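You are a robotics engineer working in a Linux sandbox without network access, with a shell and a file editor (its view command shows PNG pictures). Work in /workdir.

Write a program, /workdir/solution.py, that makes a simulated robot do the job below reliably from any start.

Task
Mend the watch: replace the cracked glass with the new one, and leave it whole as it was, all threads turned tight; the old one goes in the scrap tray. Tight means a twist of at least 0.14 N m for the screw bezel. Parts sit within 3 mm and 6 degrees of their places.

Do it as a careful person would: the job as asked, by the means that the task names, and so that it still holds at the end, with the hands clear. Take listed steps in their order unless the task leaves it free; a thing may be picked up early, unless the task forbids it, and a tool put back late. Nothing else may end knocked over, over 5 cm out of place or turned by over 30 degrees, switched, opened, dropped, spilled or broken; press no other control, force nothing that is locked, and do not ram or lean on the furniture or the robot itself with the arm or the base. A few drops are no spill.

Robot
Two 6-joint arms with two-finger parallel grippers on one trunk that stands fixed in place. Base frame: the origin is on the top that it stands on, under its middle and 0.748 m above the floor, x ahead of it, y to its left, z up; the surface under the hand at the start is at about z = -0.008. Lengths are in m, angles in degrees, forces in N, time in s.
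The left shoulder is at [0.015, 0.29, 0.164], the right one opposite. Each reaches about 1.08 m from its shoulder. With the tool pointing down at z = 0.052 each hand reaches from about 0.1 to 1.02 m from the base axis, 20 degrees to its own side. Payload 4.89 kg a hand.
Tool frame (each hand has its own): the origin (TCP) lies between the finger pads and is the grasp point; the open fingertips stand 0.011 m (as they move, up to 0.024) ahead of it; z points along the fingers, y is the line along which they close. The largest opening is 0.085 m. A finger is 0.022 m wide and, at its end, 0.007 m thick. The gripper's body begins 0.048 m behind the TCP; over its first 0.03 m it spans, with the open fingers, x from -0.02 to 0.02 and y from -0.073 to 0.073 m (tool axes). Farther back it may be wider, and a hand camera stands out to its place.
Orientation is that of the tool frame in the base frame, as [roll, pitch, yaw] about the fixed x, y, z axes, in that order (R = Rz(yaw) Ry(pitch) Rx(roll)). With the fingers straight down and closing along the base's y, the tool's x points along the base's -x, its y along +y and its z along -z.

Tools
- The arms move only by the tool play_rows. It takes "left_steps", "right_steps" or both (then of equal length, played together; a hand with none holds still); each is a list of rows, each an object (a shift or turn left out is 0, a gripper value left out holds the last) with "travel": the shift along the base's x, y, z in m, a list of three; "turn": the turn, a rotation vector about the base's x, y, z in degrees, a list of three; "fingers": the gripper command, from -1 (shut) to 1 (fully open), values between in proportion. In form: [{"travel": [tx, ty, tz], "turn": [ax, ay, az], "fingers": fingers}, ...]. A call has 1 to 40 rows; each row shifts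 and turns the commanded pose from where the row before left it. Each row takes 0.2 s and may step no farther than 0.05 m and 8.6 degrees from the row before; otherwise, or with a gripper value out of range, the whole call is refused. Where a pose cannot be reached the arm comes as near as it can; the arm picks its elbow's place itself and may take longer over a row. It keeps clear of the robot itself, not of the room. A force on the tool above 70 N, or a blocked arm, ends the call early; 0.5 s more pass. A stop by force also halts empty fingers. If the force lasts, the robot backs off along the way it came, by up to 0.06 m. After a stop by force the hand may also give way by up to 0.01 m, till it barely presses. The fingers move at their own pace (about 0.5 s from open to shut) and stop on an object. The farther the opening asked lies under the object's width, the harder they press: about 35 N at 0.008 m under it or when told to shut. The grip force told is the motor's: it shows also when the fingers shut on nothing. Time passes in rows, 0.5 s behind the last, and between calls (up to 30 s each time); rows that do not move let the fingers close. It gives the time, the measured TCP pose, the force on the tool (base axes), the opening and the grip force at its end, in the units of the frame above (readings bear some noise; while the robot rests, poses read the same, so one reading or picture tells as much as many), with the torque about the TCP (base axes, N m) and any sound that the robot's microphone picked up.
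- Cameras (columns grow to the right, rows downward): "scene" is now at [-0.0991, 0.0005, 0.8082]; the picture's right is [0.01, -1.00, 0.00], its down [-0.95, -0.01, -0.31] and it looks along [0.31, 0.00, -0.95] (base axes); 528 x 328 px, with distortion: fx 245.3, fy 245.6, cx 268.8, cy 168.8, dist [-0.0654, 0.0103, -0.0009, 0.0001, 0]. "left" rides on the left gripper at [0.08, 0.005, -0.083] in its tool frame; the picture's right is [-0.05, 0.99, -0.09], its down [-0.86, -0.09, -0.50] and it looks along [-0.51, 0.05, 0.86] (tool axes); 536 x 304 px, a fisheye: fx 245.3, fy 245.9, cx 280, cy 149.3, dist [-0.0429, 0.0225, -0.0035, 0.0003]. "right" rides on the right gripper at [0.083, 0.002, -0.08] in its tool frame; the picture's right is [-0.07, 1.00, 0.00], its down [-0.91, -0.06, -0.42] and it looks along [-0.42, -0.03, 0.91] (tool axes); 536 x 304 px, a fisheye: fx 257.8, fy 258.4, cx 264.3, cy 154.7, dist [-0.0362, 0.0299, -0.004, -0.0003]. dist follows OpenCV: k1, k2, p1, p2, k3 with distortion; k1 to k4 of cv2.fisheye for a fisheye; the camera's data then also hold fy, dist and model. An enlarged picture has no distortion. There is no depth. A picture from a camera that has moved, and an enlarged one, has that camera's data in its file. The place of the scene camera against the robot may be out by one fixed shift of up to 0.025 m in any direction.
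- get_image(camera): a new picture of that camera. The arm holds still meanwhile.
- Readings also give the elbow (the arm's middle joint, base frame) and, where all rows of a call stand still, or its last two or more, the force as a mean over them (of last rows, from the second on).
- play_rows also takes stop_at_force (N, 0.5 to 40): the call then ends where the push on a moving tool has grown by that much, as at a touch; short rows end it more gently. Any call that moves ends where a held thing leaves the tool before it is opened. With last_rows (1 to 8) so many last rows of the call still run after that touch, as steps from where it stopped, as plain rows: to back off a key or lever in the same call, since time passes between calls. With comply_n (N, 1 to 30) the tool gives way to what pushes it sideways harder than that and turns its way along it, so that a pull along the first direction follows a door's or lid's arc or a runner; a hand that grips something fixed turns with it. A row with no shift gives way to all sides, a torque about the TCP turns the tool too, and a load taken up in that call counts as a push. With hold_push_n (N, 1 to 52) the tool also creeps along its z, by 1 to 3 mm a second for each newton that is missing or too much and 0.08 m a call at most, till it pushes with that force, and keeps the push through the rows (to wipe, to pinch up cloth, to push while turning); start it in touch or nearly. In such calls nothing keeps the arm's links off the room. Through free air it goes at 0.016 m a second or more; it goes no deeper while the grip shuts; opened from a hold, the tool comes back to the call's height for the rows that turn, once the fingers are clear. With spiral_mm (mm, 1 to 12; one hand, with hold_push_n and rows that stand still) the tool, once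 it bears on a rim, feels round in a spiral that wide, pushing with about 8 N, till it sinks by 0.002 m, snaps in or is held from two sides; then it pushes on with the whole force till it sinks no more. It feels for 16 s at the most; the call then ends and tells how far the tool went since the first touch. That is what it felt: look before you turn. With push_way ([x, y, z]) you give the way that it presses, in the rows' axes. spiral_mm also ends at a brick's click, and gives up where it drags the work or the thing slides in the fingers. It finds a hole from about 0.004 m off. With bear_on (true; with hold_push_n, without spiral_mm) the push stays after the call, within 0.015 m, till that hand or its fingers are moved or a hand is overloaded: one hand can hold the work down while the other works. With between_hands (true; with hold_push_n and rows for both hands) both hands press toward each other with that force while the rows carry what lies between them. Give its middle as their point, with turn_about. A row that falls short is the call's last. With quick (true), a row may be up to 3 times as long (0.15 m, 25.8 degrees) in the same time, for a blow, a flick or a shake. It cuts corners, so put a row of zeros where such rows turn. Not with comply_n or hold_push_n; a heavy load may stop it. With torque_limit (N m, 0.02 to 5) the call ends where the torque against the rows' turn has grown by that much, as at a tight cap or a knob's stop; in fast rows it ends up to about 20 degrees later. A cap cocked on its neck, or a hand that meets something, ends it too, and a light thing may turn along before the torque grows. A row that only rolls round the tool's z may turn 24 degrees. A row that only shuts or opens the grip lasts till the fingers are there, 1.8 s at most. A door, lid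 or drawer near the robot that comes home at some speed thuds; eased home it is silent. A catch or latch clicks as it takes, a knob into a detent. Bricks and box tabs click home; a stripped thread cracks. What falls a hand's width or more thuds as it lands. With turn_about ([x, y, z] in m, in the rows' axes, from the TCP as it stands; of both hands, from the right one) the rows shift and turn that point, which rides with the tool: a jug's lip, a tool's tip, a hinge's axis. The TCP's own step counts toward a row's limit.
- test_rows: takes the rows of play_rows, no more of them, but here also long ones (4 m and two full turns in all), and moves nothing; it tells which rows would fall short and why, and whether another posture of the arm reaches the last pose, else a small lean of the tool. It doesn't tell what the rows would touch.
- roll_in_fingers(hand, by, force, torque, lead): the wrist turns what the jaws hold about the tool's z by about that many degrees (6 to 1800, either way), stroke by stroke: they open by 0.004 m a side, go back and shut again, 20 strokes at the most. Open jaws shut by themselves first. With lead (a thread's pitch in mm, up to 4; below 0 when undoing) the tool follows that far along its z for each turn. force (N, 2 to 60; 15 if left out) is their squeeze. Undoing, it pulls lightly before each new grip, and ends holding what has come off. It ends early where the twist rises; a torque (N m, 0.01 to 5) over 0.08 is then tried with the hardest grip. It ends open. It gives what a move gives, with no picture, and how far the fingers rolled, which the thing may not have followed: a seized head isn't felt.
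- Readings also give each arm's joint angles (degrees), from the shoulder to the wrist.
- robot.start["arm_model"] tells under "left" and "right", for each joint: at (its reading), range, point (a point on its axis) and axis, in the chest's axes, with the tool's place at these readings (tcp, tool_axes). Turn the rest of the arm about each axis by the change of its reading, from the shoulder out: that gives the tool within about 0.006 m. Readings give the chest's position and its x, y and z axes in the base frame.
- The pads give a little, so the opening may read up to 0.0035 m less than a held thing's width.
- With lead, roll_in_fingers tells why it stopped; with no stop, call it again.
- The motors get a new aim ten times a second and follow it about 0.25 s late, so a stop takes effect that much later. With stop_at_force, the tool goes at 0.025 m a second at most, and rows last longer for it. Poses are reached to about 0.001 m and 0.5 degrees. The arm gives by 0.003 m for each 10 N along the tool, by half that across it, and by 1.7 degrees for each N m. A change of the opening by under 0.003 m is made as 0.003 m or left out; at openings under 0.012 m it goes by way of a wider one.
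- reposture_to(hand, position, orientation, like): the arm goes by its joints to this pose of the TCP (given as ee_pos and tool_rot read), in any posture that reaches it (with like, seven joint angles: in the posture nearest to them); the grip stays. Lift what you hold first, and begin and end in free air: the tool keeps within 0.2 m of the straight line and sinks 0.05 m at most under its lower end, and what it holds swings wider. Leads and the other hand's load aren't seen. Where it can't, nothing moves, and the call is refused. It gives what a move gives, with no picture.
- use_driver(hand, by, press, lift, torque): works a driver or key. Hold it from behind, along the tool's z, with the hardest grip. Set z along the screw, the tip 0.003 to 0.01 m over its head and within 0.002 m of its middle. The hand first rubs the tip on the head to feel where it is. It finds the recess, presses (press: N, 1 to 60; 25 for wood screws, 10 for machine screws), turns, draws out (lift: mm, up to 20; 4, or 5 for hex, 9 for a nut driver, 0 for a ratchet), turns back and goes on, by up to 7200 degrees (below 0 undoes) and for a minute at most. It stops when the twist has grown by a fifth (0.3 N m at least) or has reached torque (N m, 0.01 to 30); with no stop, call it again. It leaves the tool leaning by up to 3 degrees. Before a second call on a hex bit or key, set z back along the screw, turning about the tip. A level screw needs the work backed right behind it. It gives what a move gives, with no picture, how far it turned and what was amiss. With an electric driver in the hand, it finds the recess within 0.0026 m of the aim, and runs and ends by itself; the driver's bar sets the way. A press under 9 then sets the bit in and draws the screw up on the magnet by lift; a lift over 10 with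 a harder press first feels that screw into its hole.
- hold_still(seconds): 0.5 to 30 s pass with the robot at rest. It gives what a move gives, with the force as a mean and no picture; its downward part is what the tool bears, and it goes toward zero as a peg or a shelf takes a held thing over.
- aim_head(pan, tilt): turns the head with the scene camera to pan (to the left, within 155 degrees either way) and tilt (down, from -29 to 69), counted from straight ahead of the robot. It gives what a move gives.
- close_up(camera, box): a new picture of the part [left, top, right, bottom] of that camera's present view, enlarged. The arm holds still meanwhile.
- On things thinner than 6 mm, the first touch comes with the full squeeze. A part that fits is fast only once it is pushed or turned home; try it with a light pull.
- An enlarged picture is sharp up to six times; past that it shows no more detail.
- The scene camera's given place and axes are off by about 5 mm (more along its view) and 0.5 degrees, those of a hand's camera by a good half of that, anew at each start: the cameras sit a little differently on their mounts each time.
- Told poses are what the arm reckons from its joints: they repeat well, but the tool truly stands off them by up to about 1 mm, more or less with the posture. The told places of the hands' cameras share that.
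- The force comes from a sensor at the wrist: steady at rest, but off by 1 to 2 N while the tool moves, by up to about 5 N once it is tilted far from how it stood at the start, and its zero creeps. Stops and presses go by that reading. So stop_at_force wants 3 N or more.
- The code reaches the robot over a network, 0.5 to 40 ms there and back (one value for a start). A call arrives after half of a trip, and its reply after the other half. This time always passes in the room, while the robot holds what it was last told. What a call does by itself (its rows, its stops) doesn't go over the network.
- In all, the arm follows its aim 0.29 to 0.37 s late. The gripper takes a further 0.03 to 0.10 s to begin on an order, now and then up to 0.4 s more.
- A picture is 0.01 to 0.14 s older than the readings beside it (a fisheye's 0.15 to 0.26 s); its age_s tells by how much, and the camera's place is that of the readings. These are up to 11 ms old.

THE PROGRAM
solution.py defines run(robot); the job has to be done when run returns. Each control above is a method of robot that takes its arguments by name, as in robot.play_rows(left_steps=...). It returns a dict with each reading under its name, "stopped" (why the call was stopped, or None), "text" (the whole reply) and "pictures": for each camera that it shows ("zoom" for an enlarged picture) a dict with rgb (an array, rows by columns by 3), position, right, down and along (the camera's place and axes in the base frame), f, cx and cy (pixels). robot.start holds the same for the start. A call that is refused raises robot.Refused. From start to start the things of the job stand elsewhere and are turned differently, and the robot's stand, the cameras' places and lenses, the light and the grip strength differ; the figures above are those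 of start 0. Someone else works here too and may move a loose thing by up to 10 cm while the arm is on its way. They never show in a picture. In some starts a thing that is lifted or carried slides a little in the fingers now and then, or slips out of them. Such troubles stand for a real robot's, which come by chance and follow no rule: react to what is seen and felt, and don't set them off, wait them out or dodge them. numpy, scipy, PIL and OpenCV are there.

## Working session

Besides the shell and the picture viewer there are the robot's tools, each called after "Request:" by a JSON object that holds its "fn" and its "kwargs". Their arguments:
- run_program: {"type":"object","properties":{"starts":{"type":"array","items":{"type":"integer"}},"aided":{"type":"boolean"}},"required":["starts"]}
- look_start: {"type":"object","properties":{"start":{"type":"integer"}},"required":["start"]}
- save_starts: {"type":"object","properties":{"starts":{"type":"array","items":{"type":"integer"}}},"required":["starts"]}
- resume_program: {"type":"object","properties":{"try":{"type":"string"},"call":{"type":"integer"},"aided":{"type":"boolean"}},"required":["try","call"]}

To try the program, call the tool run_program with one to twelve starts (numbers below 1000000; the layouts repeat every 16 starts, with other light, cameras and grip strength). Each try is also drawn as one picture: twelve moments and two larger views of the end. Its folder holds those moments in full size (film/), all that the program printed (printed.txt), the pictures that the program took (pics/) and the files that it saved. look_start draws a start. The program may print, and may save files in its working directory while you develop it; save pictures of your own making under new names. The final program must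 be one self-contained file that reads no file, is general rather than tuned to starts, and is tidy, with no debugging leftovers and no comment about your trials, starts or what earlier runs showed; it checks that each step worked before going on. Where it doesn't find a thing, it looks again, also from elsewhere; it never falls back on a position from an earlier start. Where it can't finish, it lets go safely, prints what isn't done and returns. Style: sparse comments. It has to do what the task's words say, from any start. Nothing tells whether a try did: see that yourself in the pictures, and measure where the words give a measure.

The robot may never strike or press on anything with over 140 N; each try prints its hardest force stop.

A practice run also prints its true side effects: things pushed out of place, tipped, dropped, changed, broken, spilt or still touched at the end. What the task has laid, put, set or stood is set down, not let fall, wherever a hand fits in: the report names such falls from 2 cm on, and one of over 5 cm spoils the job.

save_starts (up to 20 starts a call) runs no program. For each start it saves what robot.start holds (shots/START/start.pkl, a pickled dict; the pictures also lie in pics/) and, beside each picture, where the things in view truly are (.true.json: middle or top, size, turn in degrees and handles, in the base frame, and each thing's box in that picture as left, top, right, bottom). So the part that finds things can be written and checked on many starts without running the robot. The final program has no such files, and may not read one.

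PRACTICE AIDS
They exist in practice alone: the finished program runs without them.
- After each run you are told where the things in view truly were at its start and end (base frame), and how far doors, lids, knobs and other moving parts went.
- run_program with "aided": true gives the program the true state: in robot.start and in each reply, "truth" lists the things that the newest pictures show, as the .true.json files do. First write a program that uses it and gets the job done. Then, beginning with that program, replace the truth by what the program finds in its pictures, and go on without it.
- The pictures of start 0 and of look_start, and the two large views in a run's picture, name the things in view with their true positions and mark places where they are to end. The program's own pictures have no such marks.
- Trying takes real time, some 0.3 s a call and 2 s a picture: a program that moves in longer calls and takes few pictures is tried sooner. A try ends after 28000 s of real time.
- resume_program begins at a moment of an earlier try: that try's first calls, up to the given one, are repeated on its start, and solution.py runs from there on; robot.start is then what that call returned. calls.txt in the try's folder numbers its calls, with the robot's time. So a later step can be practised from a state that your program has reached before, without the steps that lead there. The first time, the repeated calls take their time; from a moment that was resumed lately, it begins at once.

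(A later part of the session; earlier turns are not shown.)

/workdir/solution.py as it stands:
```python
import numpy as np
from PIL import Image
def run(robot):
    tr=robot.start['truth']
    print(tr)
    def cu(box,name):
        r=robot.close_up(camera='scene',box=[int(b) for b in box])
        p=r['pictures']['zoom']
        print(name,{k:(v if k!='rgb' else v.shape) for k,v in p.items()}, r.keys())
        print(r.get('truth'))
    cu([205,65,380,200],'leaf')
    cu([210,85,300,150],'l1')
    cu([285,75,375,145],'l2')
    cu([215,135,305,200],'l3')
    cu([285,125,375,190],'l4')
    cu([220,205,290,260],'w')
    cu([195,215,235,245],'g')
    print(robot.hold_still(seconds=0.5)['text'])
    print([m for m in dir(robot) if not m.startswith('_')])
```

Request:
{"fn": "run_program", "kwargs": {"starts": [4], "aided": true}}

```text
start 4: the program ran to its end; ended at 1 s after 8 calls; force stops 0; side effects: none; picture: runs/003_start4/film.png
truly, at the start (base frame, m): new glass middle [0.21, 0.168, -0.001], turned -158.0 degrees; sealing ring middle [0.191, 0.055, 0.035], turned -95.0 degrees; watch lid middle [0.191, 0.055, 0.038], turned -95.0 degrees; cracked glass middle [0.191, 0.055, 0.037], turned -95.0 degrees; scrap tray top [0.167, -0.139, -0.003], turned 146.0 degrees; leaflet middle [0.452, -0.083, 0.136], turned -81.0 degrees
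truly, at the end (base frame, m): new glass middle [0.21, 0.168, -0.001], turned -158.0 degrees; sealing ring middle [0.191, 0.055, 0.035], turned -95.0 degrees; watch lid middle [0.191, 0.055, 0.038], turned -95.0 degrees; cracked glass middle [0.191, 0.055, 0.037], turned -95.0 degrees; scrap tray top [0.167, -0.139, -0.003], turned 146.0 degrees; leaflet middle [0.452, -0.083, 0.136], turned -81.0 degrees
': 'watch lid', 'centre': [0.191, 0.055, 0.038], 'size': [0.061, 0.061, 0.015], 'yaw': -95.0, 'tilt': 0, 'foot_top_z': [0.031, 0.046]}, {'name': 'cracked glass', 'centre': [0.191, 0.055, 0.037], 'size': [0.048, 0.048, 0.012], 'yaw': -95.0, 'tilt': 0, 'foot_top_z': [0.03, 0.043]}, {'name': 'scrap tray', 'top': [0.167, -0.139, -0.003], 'size': [0.099, 0.081], 'yaw': 146.0}, {'name': 'leaflet', 'centre': [0.452, -0.083, 0.136], 'size': [0.454, 0.208, 0.287], 'yaw': -81.0, 'tilt': 0, 'foot_top_z': [-0.007, 0.28]}]
g {'position': array([-0.077 , -0.0043,  0.8249]), 'right': array([-0.0509, -0.9987,  0.    ]), 'down': array([-0.8522,  0.0435, -0.5213]), 'along': array([ 0.5207, -0.0266, -0.8533]), 'f': 3098.0, 'cx': 893.3, 'cy': -504.9, 'age_s': 0.104, 'rgb': (328, 528, 3)} dict_keys(['stopped', 'text', '10.70 times; it has an f, cx and cy of its own', 'truth', 'pictures'])
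[{'name': 'new glass', 'centre': [0.21, 0.168, -0.001], 'size': [0.048, 0.048, 0.012], 'yaw': -158.0, 'tilt': 0, 'foot_top_z': [-0.007, 0.005]}, {'name': 'sealing ring', 'centre': [0.191, 0.055, 0.035], 'size': [0.049, 0.049, 0.006], 'yaw': -95.0, 'tilt': 0, 'foot_top_z': [0.032, 0.038]}, {'name': 'watch lid', 'centre': [0.191, 0.055, 0.038], 'size': [0.061, 0.061, 0.015], 'yaw': -95.0, 'tilt': 0, 'foot_top_z': [0.031, 0.046]}, {'name': 'cracked glass', 'centre': [0.191, 0.055, 0.037], 'size': [0.048, 0.048, 0.012], 'yaw': -95.0, 'tilt': 0, 'foot_top_z': [0.03, 0.043]}, {'name': 'scrap tray', 'top': [0.167, -0.139, -0.003], 'size': [0.099, 0.081], 'yaw': 146.0}, {'name': 'leaflet', 'centre': [0.452, -0.083, 0.136], 'size': [0.454, 0.208, 0.287], 'yaw': -81.0, 'tilt': 0, 'foot_top_z': [-0.007, 0.28]}]
clock: 1.1
left_ee_pos: [0.6478, 0.4021, 0.3103]
left_tool_rot: [179.9, 0.1, 179.9]
left_force: [0.0, 0.3, -0.1]
left_mean force: [0.02, 0.02, -0.04]
left_ft_torque: [-0.04, 0.0, 0.0]
left_opening: 0.0853
left_finger_force: 0.1
left_joint angles: [-11.4, 11.0, 0.0, 83.2, 94.3, 90.0, -11.5]
left_elbow: [0.1409, 0.4289, 0.5809]
right_ee_pos: [0.541, -0.1482, 0.3261]
right_tool_rot: [180.0, 0.0, 180.0]
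right_force: [0.1, -0.1, 0.0]
right_mean force: [0.23, -0.05, -0.06]
right_ft_torque: [0.02, 0.01, 0.0]
right_opening: 0.0853
right_finger_force: 0.1
right_joint angles: [15.4, 6.0, 0.0, 86.7, 92.7, 90.0, 15.4]
right_elbow: [0.101, -0.4011, 0.5869]
chest position: [0.0001, 0.0001, 0.1641]
chest axes: [[1.0, 0.0, 0.0], [0.0, 1.0, 0.0], [0.0, 0.0, 1.0]]
head pan, tilt: [-2.9, 58.6]
['Refused', 'start']
```

```bash
cd /workdir; ls -R runs/003_start4; cat runs/003_start4/calls.txt; cat > mont.py <<'EOF'
import sys
from PIL import Image
out=sys.argv[1]; cols=int(sys.argv[2]); sc=float(sys.argv[3]); fs=sys.argv[4:]
ims=[Image.open(f).convert('RGB') for f in fs]
ims=[i.resize((int(i.width*sc),int(i.height*sc)),Image.LANCZOS) for i in ims]
W=max(i.width for i in ims);H=max(i.height for i in ims)
m=Image.new('RGB',(W*cols,H*((len(ims)+cols-1)//cols)))
for j,i in enumerate(ims): m.paste(i,((j%cols)*W,(j//cols)*H))
m.save(out)
EOF
python3 mont.py pics/a.png 2 1.5 runs/003_start4/pics/00[1-6]*.png
```

```text
runs/003_start4:
calls.txt
film
film.png
pics
printed.txt
solution.py

runs/003_start4/film:
00_0s.png
01_0s.png
02_0s.png
03_0s.png
04_0s.png
05_0s.png
06_1s.png
07_1s.png
08_1s.png
09_1s.png
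10_1s.png
11_1s.png

runs/003_start4/pics:
000_left.json
000_left.png
000_right.json
000_right.png
000_scene.json
000_scene.png
001_zoom.json
001_zoom.png
002_zoom.json
002_zoom.png
003_zoom.json
003_zoom.png
004_zoom.json
004_zoom.png
005_zoom.json
005_zoom.png
006_zoom.json
006_zoom.png
007_zoom.json
007_zoom.png
1 0.0 s close_up
2 0.0 s close_up
3 0.0 s close_up
4 0.1 s close_up
5 0.1 s close_up
6 0.1 s close_up
7 0.1 s close_up
8 1.1 s hold_still
```

View /workdir/pics/a.png

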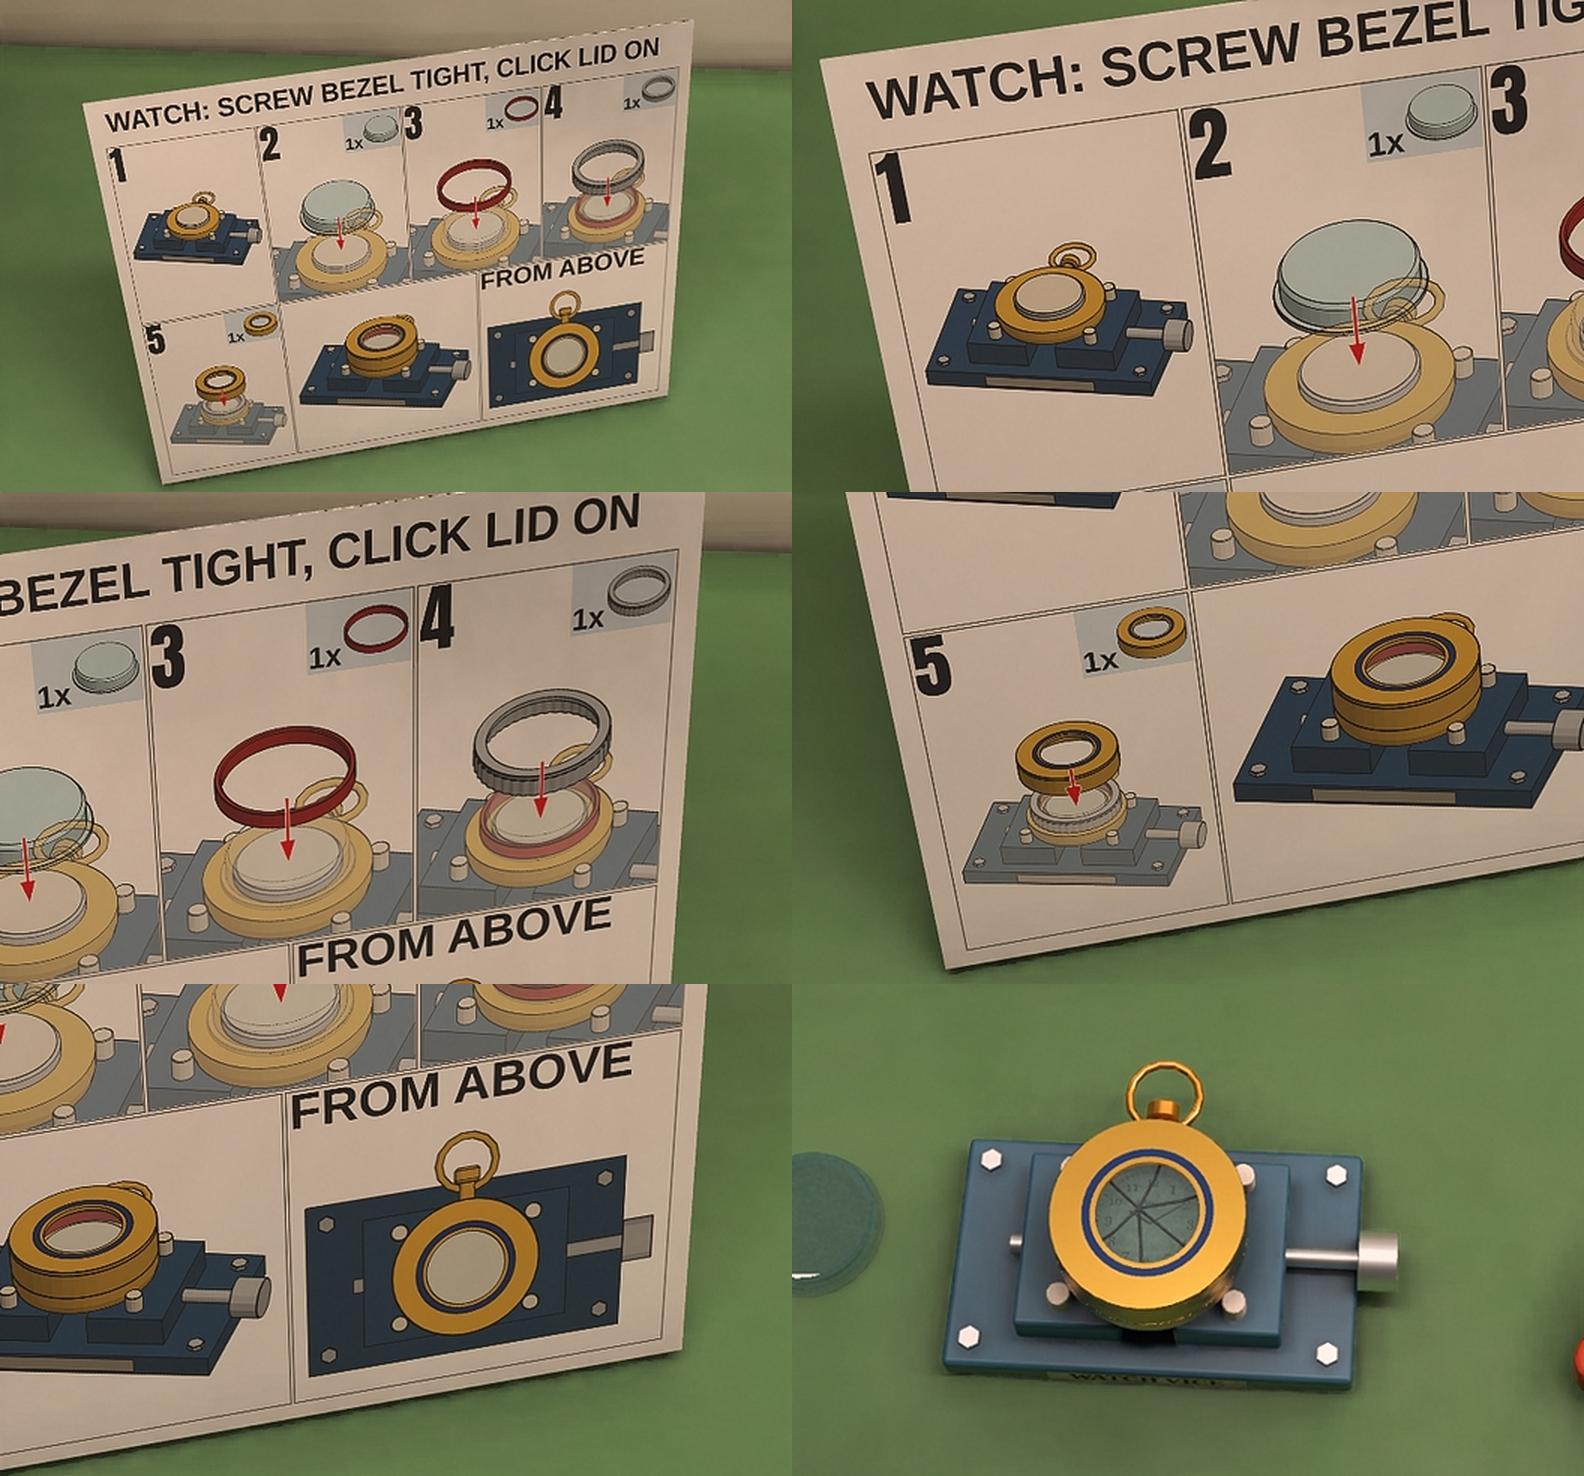

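View /workdir/runs/003_start4/film.png

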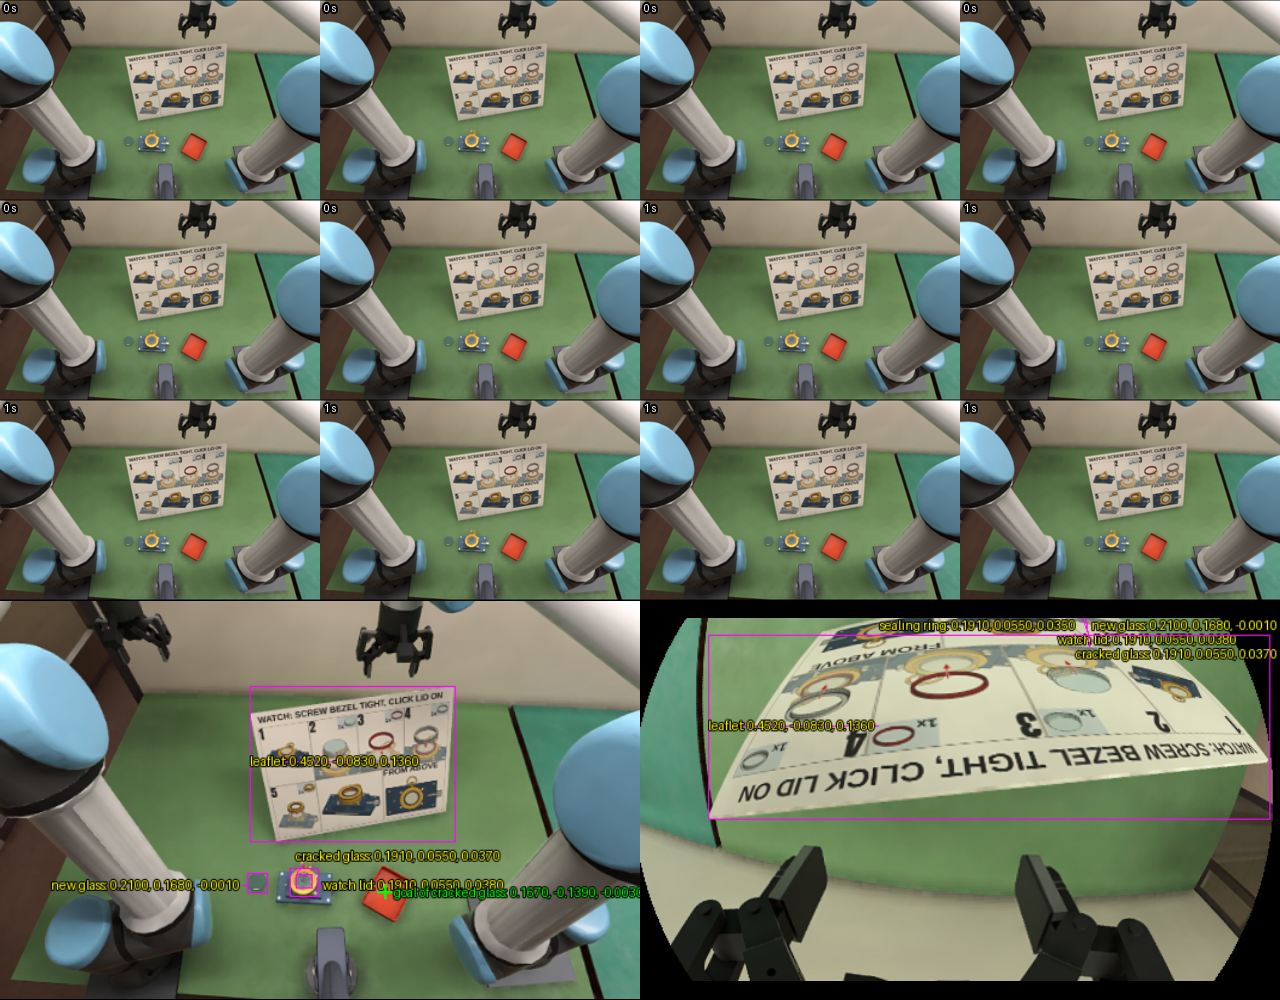

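Request:
{"fn": "save_starts", "kwargs": {"starts": [16,32,48,17,33,27,43,29,45,22]}}

```text
shots/16: start.pkl, pics/000_scene.true.json, pics/000_right.true.json, pics/000_left.true.json
shots/32: start.pkl, pics/000_scene.true.json, pics/000_right.true.json, pics/000_left.true.json
shots/48: start.pkl, pics/000_scene.true.json, pics/000_right.true.json, pics/000_left.true.json
shots/17: start.pkl, pics/000_scene.true.json, pics/000_right.true.json, pics/000_left.true.json
shots/33: start.pkl, pics/000_scene.true.json, pics/000_right.true.json, pics/000_left.true.json
shots/27: start.pkl, pics/000_scene.true.json, pics/000_right.true.json, pics/000_left.true.json
shots/43: start.pkl, pics/000_scene.true.json, pics/000_right.true.json, pics/000_left.true.json
shots/29: start.pkl, pics/000_scene.true.json, pics/000_right.true.json, pics/000_left.true.json
shots/45: start.pkl, pics/000_scene.true.json, pics/000_right.true.json, pics/000_left.true.json
shots/22: start.pkl, pics/000_scene.true.json, pics/000_right.true.json, pics/000_left.true.json
```

```bash
cd /workdir; python3 -c "
import json,glob,pickle
for s in [0,16,32,48,1,17,33,11,27,43,13,29,45,6,22]:
    th={}
    for f in glob.glob(f'shots/{s}/pics/*.true.json'):
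        for t in json.load(open(f))['things']:
            t.pop('box',None); th[t['name']]=t
    d=pickle.load(open(f'shots/{s}/start.pkl','rb'))
    print('==',s,d['left_ee_pos'],d['right_ee_pos'],d['head pan, tilt'])
    print('   ',[(n[:5],t.get('centre',t.get('top')),t['size'][0],t['yaw'],t.get('tilt')) for n,t in th.items() if n[:3] in ('new','wat','scr','lea')])
"
cat > lib0.py <<'EOF'
import numpy as np, cv2, time, pickle
from scipy.spatial.transform import Rotation as Rot

def down(yaw, lean=0.0):
    """fingers down; yaw = bearing of the tool's x (camera side)"""
    return Rot.from_euler('z', yaw, degrees=True) * Rot.from_euler('x', 180, degrees=True) * Rot.from_euler('y', lean, degrees=True)

def project(p, X):
    X = np.asarray(X, float) - p['position']
    x, y, z = X @ p['right'], X @ p['down'], X @ p['along']
    m = p.get('model')
    if m == 'fisheye':
        r = np.hypot(x, y) + 1e-12
        t = np.arctan2(r, z); k = p['dist']
        td = t * (1 + k[0]*t**2 + k[1]*t**4 + k[2]*t**6 + k[3]*t**8)
        a, b = x / r * td, y / r * td
    else:
        a, b = x / z, y / z
        if m:
            k = p['dist']; r2 = a*a + b*b
            g = 1 + k[0]*r2 + k[1]*r2**2 + k[4]*r2**3
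            a, b = a*g + 2*k[2]*a*b + k[3]*(r2+2*a*a), b*g + k[2]*(r2+2*b*b) + 2*k[3]*a*b
    return np.stack([p['f']*a + p['cx'], p.get('fy', p['f'])*b + p['cy']], -1)

class B:
    def __init__(s, robot):
        s.r = robot; s.st = dict(robot.start); s.truth = {}; s.cams = {}; s.mount={}
        s.up(robot.start)
    def up(s, r):
        s.st.update({k: v for k, v in r.items() if k not in ('pictures',)})
        for t in r.get('truth') or []: s.truth[t['name']] = t
        return r
    def pos(s, h): return np.array(s.st[h+'_ee_pos'])
    def rot(s, h): return Rot.from_euler('xyz', s.st[h+'_tool_rot'], degrees=True)
    def show(s, h, tag, r):
        known=('clock','left_','right_','chest','head')
        extra=[l for l in r['text'].split('\n') if not l.startswith(known)]
        print(tag, r.get('clock'), s.st[h+'_ee_pos'], s.st[h+'_tool_rot'], 'F', s.st[h+'_force'], r.get(h+'_mean force',''), 'T', s.st[h+'_ft_torque'], 'op', s.st[h+'_opening'], s.st[h+'_finger_force'], r['stopped'], extra)
    def play(s, h, rows, tag='', **k):
        r = s.up(s.r.play_rows(**{h+'_steps': rows}, **k)); s.show(h, tag, r); return r
    def rows(s, d, w=(0,0,0), step=0.03, turn=8.0, op=None):
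        d = np.asarray(d, float); w = np.asarray(w, float)
        n = int(max(1, np.ceil(np.linalg.norm(d)/step), np.ceil(np.linalg.norm(w)/turn)))
        rows = [dict(travel=(d/n).tolist(), turn=(w/n).tolist()) for _ in range(n)]
        if op is not None: rows[0]['fingers'] = float(np.clip(op/0.0425-1, -1, 1))
        return rows
    def move(s, h, p, R=None, step=0.03, op=None, tag='move', **k):
        w = (0,0,0) if R is None else (R*s.rot(h).inv()).as_rotvec(degrees=True)
        rows = s.rows(np.asarray(p)-s.pos(h), w, step, op=op)
        for i in range(0, len(rows), 40):
            r = s.play(h, rows[i:i+40], tag, **k)
            if r['stopped']: break
        return r
    def rel(s, h, d, step=0.03, tag='rel', **k):
        return s.play(h, s.rows(d, step=step), tag, **k)
    def grip(s, h, op):
        return s.play(h, [dict(fingers=float(np.clip(op/0.0425-1, -1, 1)))], 'grip %.4f' % op)
    def pic(s, c):
        r = s.up(s.r.get_image(camera=c)); return r['pictures'][c]
    def zoom(s, c, X, rad, p=None):
        p = p or s.pic(c)
        u = project(p, X); d = np.linalg.norm(np.asarray(X)-p['position'])
        H, W = p['rgb'].shape[:2]
        hh = p['f']*rad/d; hw = hh*W/H
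        box = [int(max(0,u[0]-hw)), int(max(0,u[1]-hh)), int(min(W,u[0]+hw)), int(min(H,u[1]+hh))]
        r = s.up(s.r.close_up(camera=c, box=box)); return r['pictures']['zoom']
    def tr(s):
        for n,t in s.truth.items():
            if n not in ('leaflet',): print('   ', n, t.get('centre',t.get('top')), t['size'], t['yaw'], t.get('tilt'), t.get('foot_top_z'))
EOF
cat lib0.py > solution.py; cat >> solution.py <<'EOF'
def run(robot):
    b=B(robot)
    W=np.array(b.truth['watch lid']['centre']); G=np.array(b.truth['new glass']['centre'])
    t=time.time()
    r=b.move('left',[*b.pos('left')[:2],0.38]); print(time.time()-t, r.keys(), type(r['pictures']), list(r['pictures'].keys()))
    b.move('right',[*b.pos('right')[:2],0.38])
    b.move('left',[W[0],W[1],0.38],down(90)); print(b.st['left_joint angles'])
    b.move('left',[W[0],W[1],0.2],down(90)); b.pic('left'); b.pic('scene')
    b.move('left',[W[0],W[1],0.08],down(90)); print(b.st['left_joint angles'])
    b.zoom('left',W,0.045)
    b.move('left',[G[0],G[1],0.06],down(90))
    b.zoom('left',G,0.035)
    b.move('left',[W[0],W[1]+0.07,0.08],down(90,-35))
    b.zoom('left',W,0.045)
    b.move('left',[W[0],W[1],0.15],down(0)); b.pic('left')
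    b.move('left',[W[0],W[1],0.36],down(0)); b.pic('left')
    b.move('left',[0.3,0.3,0.38],down(45,-30)); b.pic('left'); print(b.st['left_joint angles'])
    b.tr()
EOF
```

```text
== 0 [0.5511, 0.1073, 0.3052] [0.5282, -0.3068, 0.2667] [0.5, 71.8]
    [('new g', [0.167, 0.01, -0.003], 0.044, -59.0, 0), ('watch', [0.097, 0.059, 0.033], 0.056, -84.0, 0), ('scrap', [0.119, -0.2, -0.005], 0.104, -163.0, None), ('leafl', [0.437, -0.044, 0.126], 0.426, -95.0, 0)]
== 16 [0.642, 0.1739, 0.2689] [0.5776, -0.3943, 0.2465] [-1.6, 59.0]
    [('new g', [0.167, 0.01, -0.003], 0.044, -59.0, 0), ('watch', [0.097, 0.059, 0.033], 0.056, -84.0, 0), ('scrap', [0.119, -0.2, -0.005], 0.104, -163.0, None), ('leafl', [0.437, -0.044, 0.126], 0.426, -95.0, 0)]
== 32 [0.5381, 0.1583, 0.3261] [0.5678, -0.3314, 0.3345] [-10.6, 59.0]
    [('new g', [0.167, 0.01, -0.003], 0.044, -59.0, 0), ('watch', [0.097, 0.059, 0.033], 0.056, -84.0, 0), ('scrap', [0.119, -0.2, -0.005], 0.104, -163.0, None), ('leafl', [0.437, -0.044, 0.126], 0.426, -95.0, 0)]
== 48 [0.5443, 0.1352, 0.2956] [0.4819, -0.3544, 0.2882] [-41.2, 68.8]
    [('new g', [0.167, 0.01, -0.003], 0.044, -59.0, 0), ('watch', [0.097, 0.059, 0.033], 0.056, -84.0, 0), ('scrap', [0.119, -0.2, -0.005], 0.104, -163.0, None), ('leafl', [0.437, -0.044, 0.126], 0.426, -95.0, 0)]
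== 1 [0.541, 0.4558, 0.2891] [0.5598, -0.0364, 0.3324] [-24.3, 68.8]
    [('new g', [0.066, 0.176, 0.004], 0.045, -165.0, 0), ('watch', [0.106, 0.076, 0.041], 0.057, -89.0, 0), ('scrap', [0.12, -0.207, 0.002], 0.106, -96.0, None), ('leafl', [0.365, -0.05, 0.129], 0.415, -86.0, 0)]
== 17 [0.5338, 0.5181, 0.3055] [0.5573, -0.065, 0.2543] [14.8, 68.9]
    [('new g', [0.066, 0.176, 0.004], 0.045, -165.0, 0), ('watch', [0.106, 0.076, 0.041], 0.057, -89.0, 0), ('scrap', [0.12, -0.207, 0.002], 0.106, -96.0, None), ('leafl', [0.365, -0.05, 0.129], 0.415, -86.0, 0)]
== 33 [0.5423, 0.4449, 0.3424] [0.615, -0.0479, 0.2546] [-4.8, 71.7]
    [('new g', [0.066, 0.176, 0.004], 0.045, -165.0, 0), ('watch', [0.106, 0.076, 0.041], 0.057, -89.0, 0), ('scrap', [0.12, -0.207, 0.002], 0.106, -96.0, None), ('leafl', [0.365, -0.05, 0.129], 0.415, -86.0, 0)]
== 11 [0.6466, 0.3921, 0.296] [0.5406, -0.1498, 0.3306] [43.1, 68.8]
    [('new g', [0.257, 0.044, 0.004], 0.043, 126.0, 0), ('watch', [0.204, -0.07, 0.038], 0.054, 97.0, 0), ('scrap', [0.163, 0.232, 0.002], 0.108, 91.0, None)]
== 27 [0.6392, 0.3276, 0.3153] [0.6444, -0.2191, 0.2596] [15.6, 60.0]
    [('new g', [0.257, 0.044, 0.004], 0.043, 126.0, 0), ('watch', [0.204, -0.07, 0.038], 0.054, 97.0, 0), ('scrap', [0.163, 0.232, 0.002], 0.108, 91.0, None)]
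== 43 [0.5661, 0.4023, 0.2665] [0.5523, -0.0977, 0.2893] [8.7, 65.3]
    [('new g', [0.257, 0.044, 0.004], 0.043, 126.0, 0), ('watch', [0.204, -0.07, 0.038], 0.054, 97.0, 0), ('scrap', [0.163, 0.232, 0.002], 0.108, 91.0, None)]
== 13 [0.5605, -0.0284, 0.3313] [0.4226, -0.5011, 0.2672] [-21.8, 70.3]
    [('new g', [0.048, -0.165, 0.001], 0.044, -107.0, 0), ('watch', [0.159, 0.021, 0.036], 0.055, -95.0, 0), ('scrap', [0.213, -0.192, -0.001], 0.103, -17.0, None), ('leafl', [0.469, -0.042, 0.125], 0.41, -102.0, 0)]
== 29 [0.4744, -0.0143, 0.2456] [0.4331, -0.6139, 0.2678] [-6.1, 70.9]
    [('new g', [0.048, -0.165, 0.001], 0.044, -107.0, 0), ('watch', [0.159, 0.021, 0.036], 0.055, -95.0, 0), ('scrap', [0.213, -0.192, 0.004], 0.112, -17.0, 0), ('leafl', [0.469, -0.042, 0.125], 0.41, -102.0, 0)]
== 45 [0.4665, -0.0881, 0.3425] [0.3867, -0.5618, 0.2576] [-20.2, 66.1]
    [('new g', [0.048, -0.165, 0.001], 0.044, -107.0, 0), ('watch', [0.159, 0.021, 0.036], 0.055, -95.0, 0), ('scrap', [0.213, -0.192, 0.004], 0.112, -17.0, 0), ('leafl', [0.469, -0.042, 0.125], 0.41, -102.0, 0)]
== 6 [0.4305, 0.4841, 0.3068] [0.4747, -0.0002, 0.2547] [-18.0, 71.8]
    [('new g', [0.165, 0.071, 0.006], 0.045, -9.0, 0), ('watch', [0.094, 0.115, 0.042], 0.057, -97.0, 0), ('scrap', [0.115, -0.11, 0.004], 0.097, 30.0, None), ('leafl', [0.38, 0.096, 0.136], 0.43, -108.0, 0)]
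== 22 [0.5165, 0.4695, 0.3519] [0.4738, -0.0293, 0.3472] [-14.4, 71.8]
    [('new g', [0.165, 0.071, 0.006], 0.045, -9.0, 0), ('watch', [0.094, 0.115, 0.042], 0.057, -97.0, 0), ('scrap', [0.115, -0.11, 0.004], 0.097, 30.0, None), ('leafl', [0.38, 0.096, 0.136], 0.43, -108.0, 0)]
```

Request:
{"fn": "run_program", "kwargs": {"starts": [4], "aided": true}}

```text
start 4: the program ran to its end; ended at 21 s after 21 calls; force stops 0; side effects: none; picture: runs/005_start4/film.png
truly, at the start (base frame, m): new glass middle [0.21, 0.168, -0.001], turned -158.0 degrees; sealing ring middle [0.191, 0.055, 0.035], turned -95.0 degrees; watch lid middle [0.191, 0.055, 0.038], turned -95.0 degrees; cracked glass middle [0.191, 0.055, 0.037], turned -95.0 degrees; scrap tray top [0.167, -0.139, -0.003], turned 146.0 degrees; leaflet middle [0.452, -0.083, 0.136], turned -81.0 degrees
truly, at the end (base frame, m): new glass middle [0.21, 0.168, -0.001], turned -158.0 degrees; sealing ring middle [0.191, 0.055, 0.035], turned -95.0 degrees; screw bezel middle [0.191, 0.055, 0.036], turned -95.0 degrees; watch lid middle [0.191, 0.055, 0.038], turned -95.0 degrees; cracked glass middle [0.191, 0.055, 0.037], turned -95.0 degrees; scrap tray top [0.167, -0.139, -0.003], turned 146.0 degrees; leaflet middle [0.452, -0.083, 0.136], turned -81.0 degrees
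chest position', 'chest axes', 'head pan, tilt', 'truth', 'pictures']) <class 'dict'> []
move 2.3 [0.5405, -0.1483, 0.3798] [180.0, 0.0, 180.0] F [-0.6, 0.9, -0.7]  T [-0.15, -0.04, 0.0] op 0.0853 0.0 None ["right joints allow a turn about the tool's z of: [160.0, -190.0]"]
move 7.0 [0.1914, 0.0541, 0.3803] [-179.9, 0.0, 90.0] F [0.2, 0.1, 0.4]  T [0.0, 0.04, 0.0] op 0.0853 0.1 None ["left joints allow a turn about the tool's z of: [130.0, -210.0]"]
[50.0, -16.9, 0.0, 99.3, 82.3, 90.0, -40.0]
move 9.0 [0.1912, 0.0553, 0.1995] [-179.9, -0.1, 90.0] F [0.2, 0.4, 0.5]  T [-0.05, 0.02, 0.01] op 0.0853 0.1 None ["left joints allow a turn about the tool's z of: [130.0, -210.0]"]
move 10.5 [0.1906, 0.0543, 0.0797] [-179.9, -0.1, 90.0] F [0.1, 0.1, 0.5]  T [-0.01, 0.0, 0.01] op 0.0853 0.0 None ["left joints allow a turn about the tool's z of: [130.0, -210.0]"]
[50.2, -3.0, 0.0, 135.9, 132.7, 90.0, -39.9]
move 12.0 [0.2099, 0.1681, 0.0597] [179.8, 0.1, 90.0] F [-0.4, 0.1, 0.3]  T [0.0, -0.08, -0.01] op 0.0853 0.0 None ["left joints allow a turn about the tool's z of: [110.0, -230.0]"]
move 13.5 [0.1988, 0.1422, 0.0729] [179.7, 21.0, 89.9] F [0.4, 0.3, 0.3]  T [-0.07, 0.07, -0.02] op 0.0853 0.0 None ["left hand out of reach, approached as far as the arm can: row 4 (row 4: the arm would meet the robot's body; short by 0.01 m and 7.0 degrees)", "left joints allow a turn about the tool's z of: [100.0, -240.0]"]
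move 16.6 [0.1901, 0.0545, 0.1489] [-179.5, 0.0, 0.0] F [0.0, 0.8, 0.4]  T [-0.12, 0.01, -0.01] op 0.0853 0.1 None ["left joints allow a turn about the tool's z of: [40.0, -300.0]"]
move 18.9 [0.1913, 0.0551, 0.3602] [179.8, -0.1, 0.2] F [0.4, 0.0, -0.1]  T [0.01, 0.05, -0.03] op 0.0853 0.1 None ["left joints allow a turn about the tool's z of: [40.0, -300.0]"]
move 21.3 [0.2994, 0.3002, 0.3801] [179.4, 30.2, 44.6] F [-0.5, -0.3, 0.8]  T [0.06, -0.09, 0.06] op 0.0853 0.1 None ["left joints allow a turn about the tool's z of: [10.0, -330.0]"]
[-18.6, -24.3, 0.0, 101.9, 50.3, 76.6, -157.0]
    new glass [0.21, 0.168, -0.001] [0.048, 0.048, 0.012] -158.0 0 [-0.007, 0.005]
    sealing ring [0.191, 0.055, 0.035] [0.049, 0.049, 0.006] -95.0 0 [0.032, 0.038]
    watch lid [0.191, 0.055, 0.038] [0.061, 0.061, 0.015] -95.0 0 [0.031, 0.046]
    cracked glass [0.191, 0.055, 0.037] [0.048, 0.048, 0.012] -95.0 0 [0.03, 0.043]
    scrap tray [0.167, -0.139, -0.003] [0.099, 0.081] 146.0 None None
    screw bezel [0.191, 0.055, 0.036] [0.055, 0.055, 0.01] -95.0 0 [0.031, 0.041]
```

```bash
cd /workdir; ls runs/005_start4/pics/*.png; head -c 1500 runs/005_start4/printed.txt; python3 mont.py pics/a.png 3 1.0 $(ls runs/005_start4/pics/*.png | grep -v 000_)
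```

```text
runs/005_start4/pics/000_left.png
runs/005_start4/pics/000_right.png
runs/005_start4/pics/000_scene.png
runs/005_start4/pics/006_left.png
runs/005_start4/pics/007_scene.png
runs/005_start4/pics/009_left.png
runs/005_start4/pics/010_zoom.png
runs/005_start4/pics/012_left.png
runs/005_start4/pics/013_zoom.png
runs/005_start4/pics/015_left.png
runs/005_start4/pics/016_zoom.png
runs/005_start4/pics/019_left.png
runs/005_start4/pics/021_left.png
runs/005_start4/pics/023_left.png
move 1.3 [0.6479, 0.4022, 0.3803] [179.9, 0.1, 179.9] F [-0.1, 0.9, 0.0]  T [-0.12, -0.02, -0.02] op 0.0853 0.1 None ["left joints allow a turn about the tool's z of: [160.0, -180.0]"]
1.0554256439208984 dict_keys(['stopped', 'text', 'clock', 'left_ee_pos', 'left_tool_rot', 'left_force', 'left_ft_torque', 'left_opening', 'left_finger_force', 'left_joint angles', 'left_elbow', 'right_ee_pos', 'right_tool_rot', 'right_force', 'right_ft_torque', 'right_opening', 'right_finger_force', 'right_joint angles', 'right_elbow', "left joints allow a turn about the tool's z of", 'chest position', 'chest axes', 'head pan, tilt', 'truth', 'pictures']) <class 'dict'> []
move 2.3 [0.5405, -0.1483, 0.3798] [180.0, 0.0, 180.0] F [-0.6, 0.9, -0.7]  T [-0.15, -0.04, 0.0] op 0.0853 0.0 None ["right joints allow a turn about the tool's z of: [160.0, -190.0]"]
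move 7.0 [0.1914, 0.0541, 0.3803] [-179.9, 0.0, 90.0] F [0.2, 0.1, 0.4]  T [0.0, 0.04, 0.0] op 0.0853 0.1 None ["left joints allow a turn about the tool's z of: [130.0, -210.0]"]
[50.0, -16.9, 0.0, 99.3, 82.3, 90.0, -40.0]
move 9.0 [0.1912, 0.0553, 0.1995] [-179.9, -0.1, 90.0] F [0.2, 0.4, 0.5]  T [-0.05, 0.02, 0.01] op 0.0853 0.1 None ["left joints allow a turn about the tool's z of: [130.0, -210.0]"]
move 10.5 [0.1906, 0.0543, 0.0797] [-179.9, -0.1, 90.0] F [0.1, 0.1, 0.5]  T [-0.01, 0.0, 0.01] op 0.0853 0.0 None ["left joints allow a turn about the tool's z of: [130.0, -210.0]"]
[50.2, -3.0, 0.0, 135.9, 132.7, 90.0, -39.9]
move 12.0 [0.2099
```

View /workdir/pics/a.png

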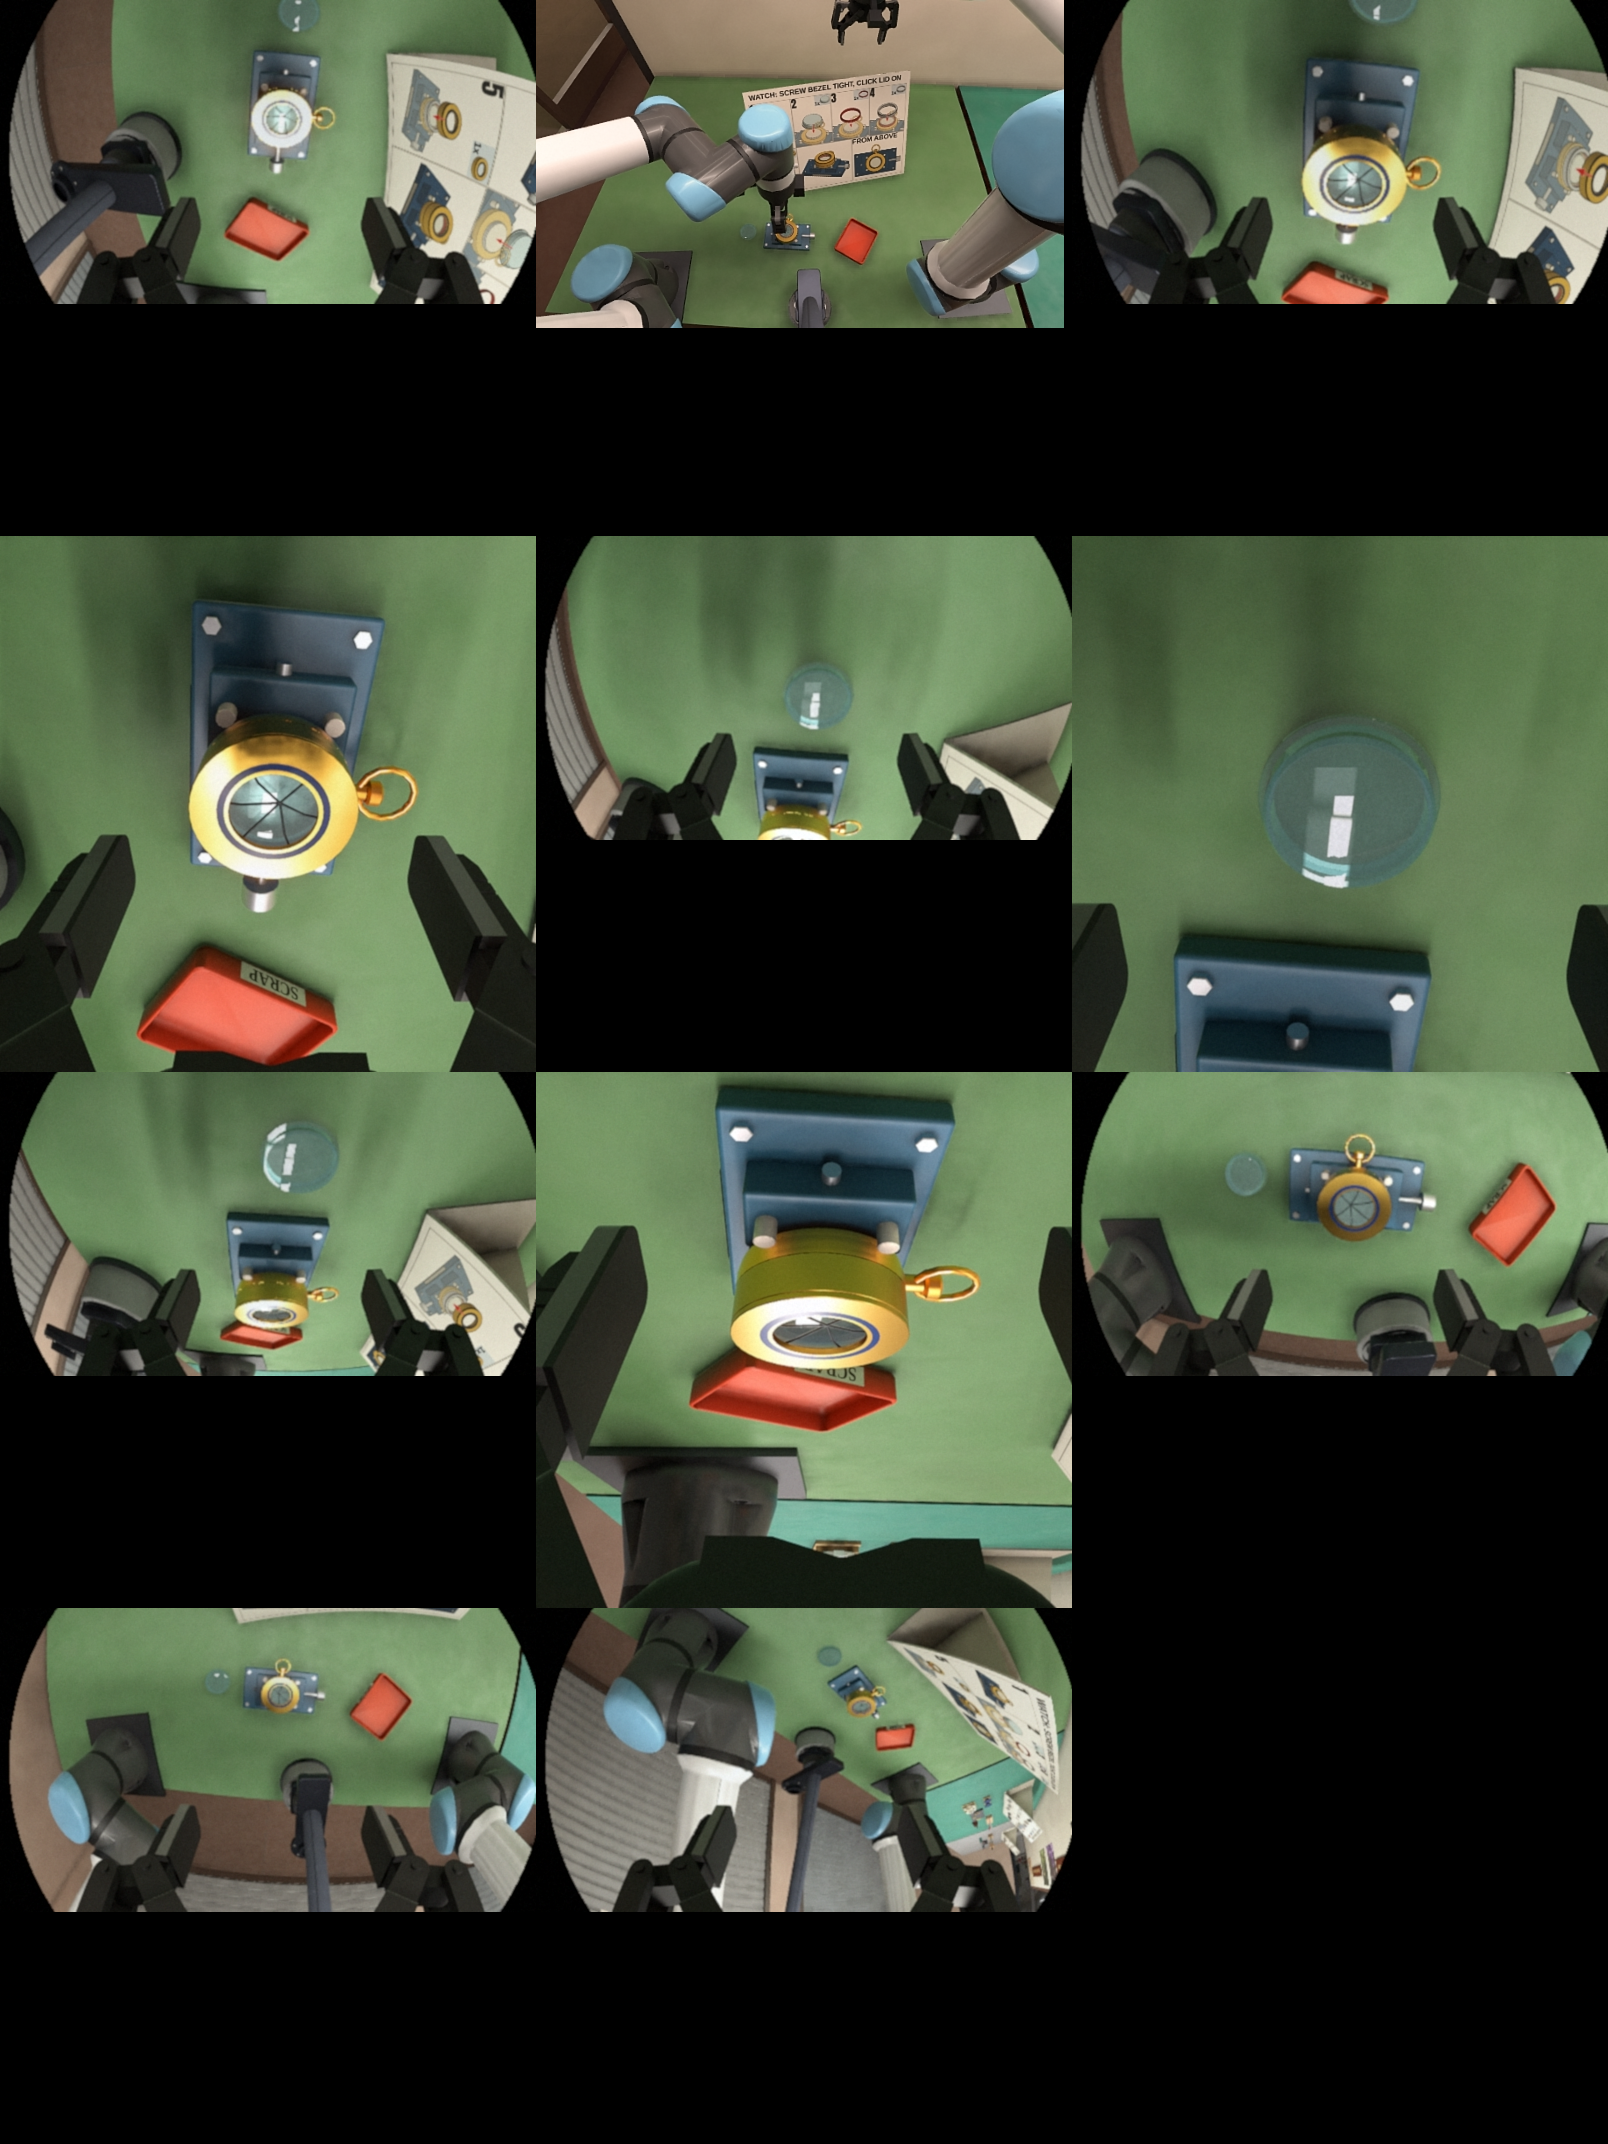

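```bash
cd /workdir; python3 - <<'EOF'
s=open('lib0.py').read()
s=s.replace("hh = p['f']*rad/d; hw = hh*W/H","hh = p['f']*rad/d; hw = hh*W/H if c=='scene' else hh")
s=s.replace("if not l.startswith(known)]","if not l.startswith(known) and 'joints allow' not in l]")
s+='''
def tip(op): return 0.011 + np.sqrt(0.0567**2-(op/2-0.0055)**2)-0.043
'''
open('lib0.py','w').write(s)
EOF
cat lib0.py > solution.py; cat >> solution.py <<'EOF'
def run(robot):
    b=B(robot); h='left'
    W=np.array(b.truth['watch lid']['centre']); G=np.array(b.truth['new glass']['centre'])
    D=b.truth['watch lid']['size'][0]; z0,z1=b.truth['watch lid']['foot_top_z']; zt=b.truth['new glass']['foot_top_z'][0]
    R=down(90)
    b.move('left',[*b.pos('left')[:2],0.38])
    b.move('left',[W[0],W[1],0.38],R)
    r=robot.test_rows(left_steps=[dict(travel=[-0.1,0,0]),dict(travel=[0,0,-0.33])]+[dict(turn=[0,0,-10])]*12); print(r)
    # table touch at several openings
    for op in (0.085,0.06,0.04,0.0):
        b.move(h,[0.12,0.16,zt+0.05],R,op=op); b.grip(h,op)
        b.move(h,[0.12,0.16,zt+tip(op)+0.004],R)
        b.rel(h,[0,0,-0.008],step=0.001,stop_at_force=4,tag='touch %.4f'%tip(op))
        b.show(h,'hold',b.up(robot.hold_still(seconds=0.5)))
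        b.rel(h,[0,0,0.02])
    b.move(h,[0.12,0.16,0.1],R)
    b.move(h,[W[0],W[1],0.1],R,op=D+0.012)
    b.move(h,[W[0],W[1],z0+0.003+tip(D)],R,step=0.01)
    b.zoom(h,W,0.045)
    b.grip(h,0)
    b.zoom(h,W,0.045)
    for i in range(8):
        b.rel(h,[0,0,0.002],step=0.001)
    b.rel(h,[0,0,0.04])
    b.zoom(h,W+[0,0,0.025],0.06)
    b.tr()
EOF
```

```text
(no output)
```

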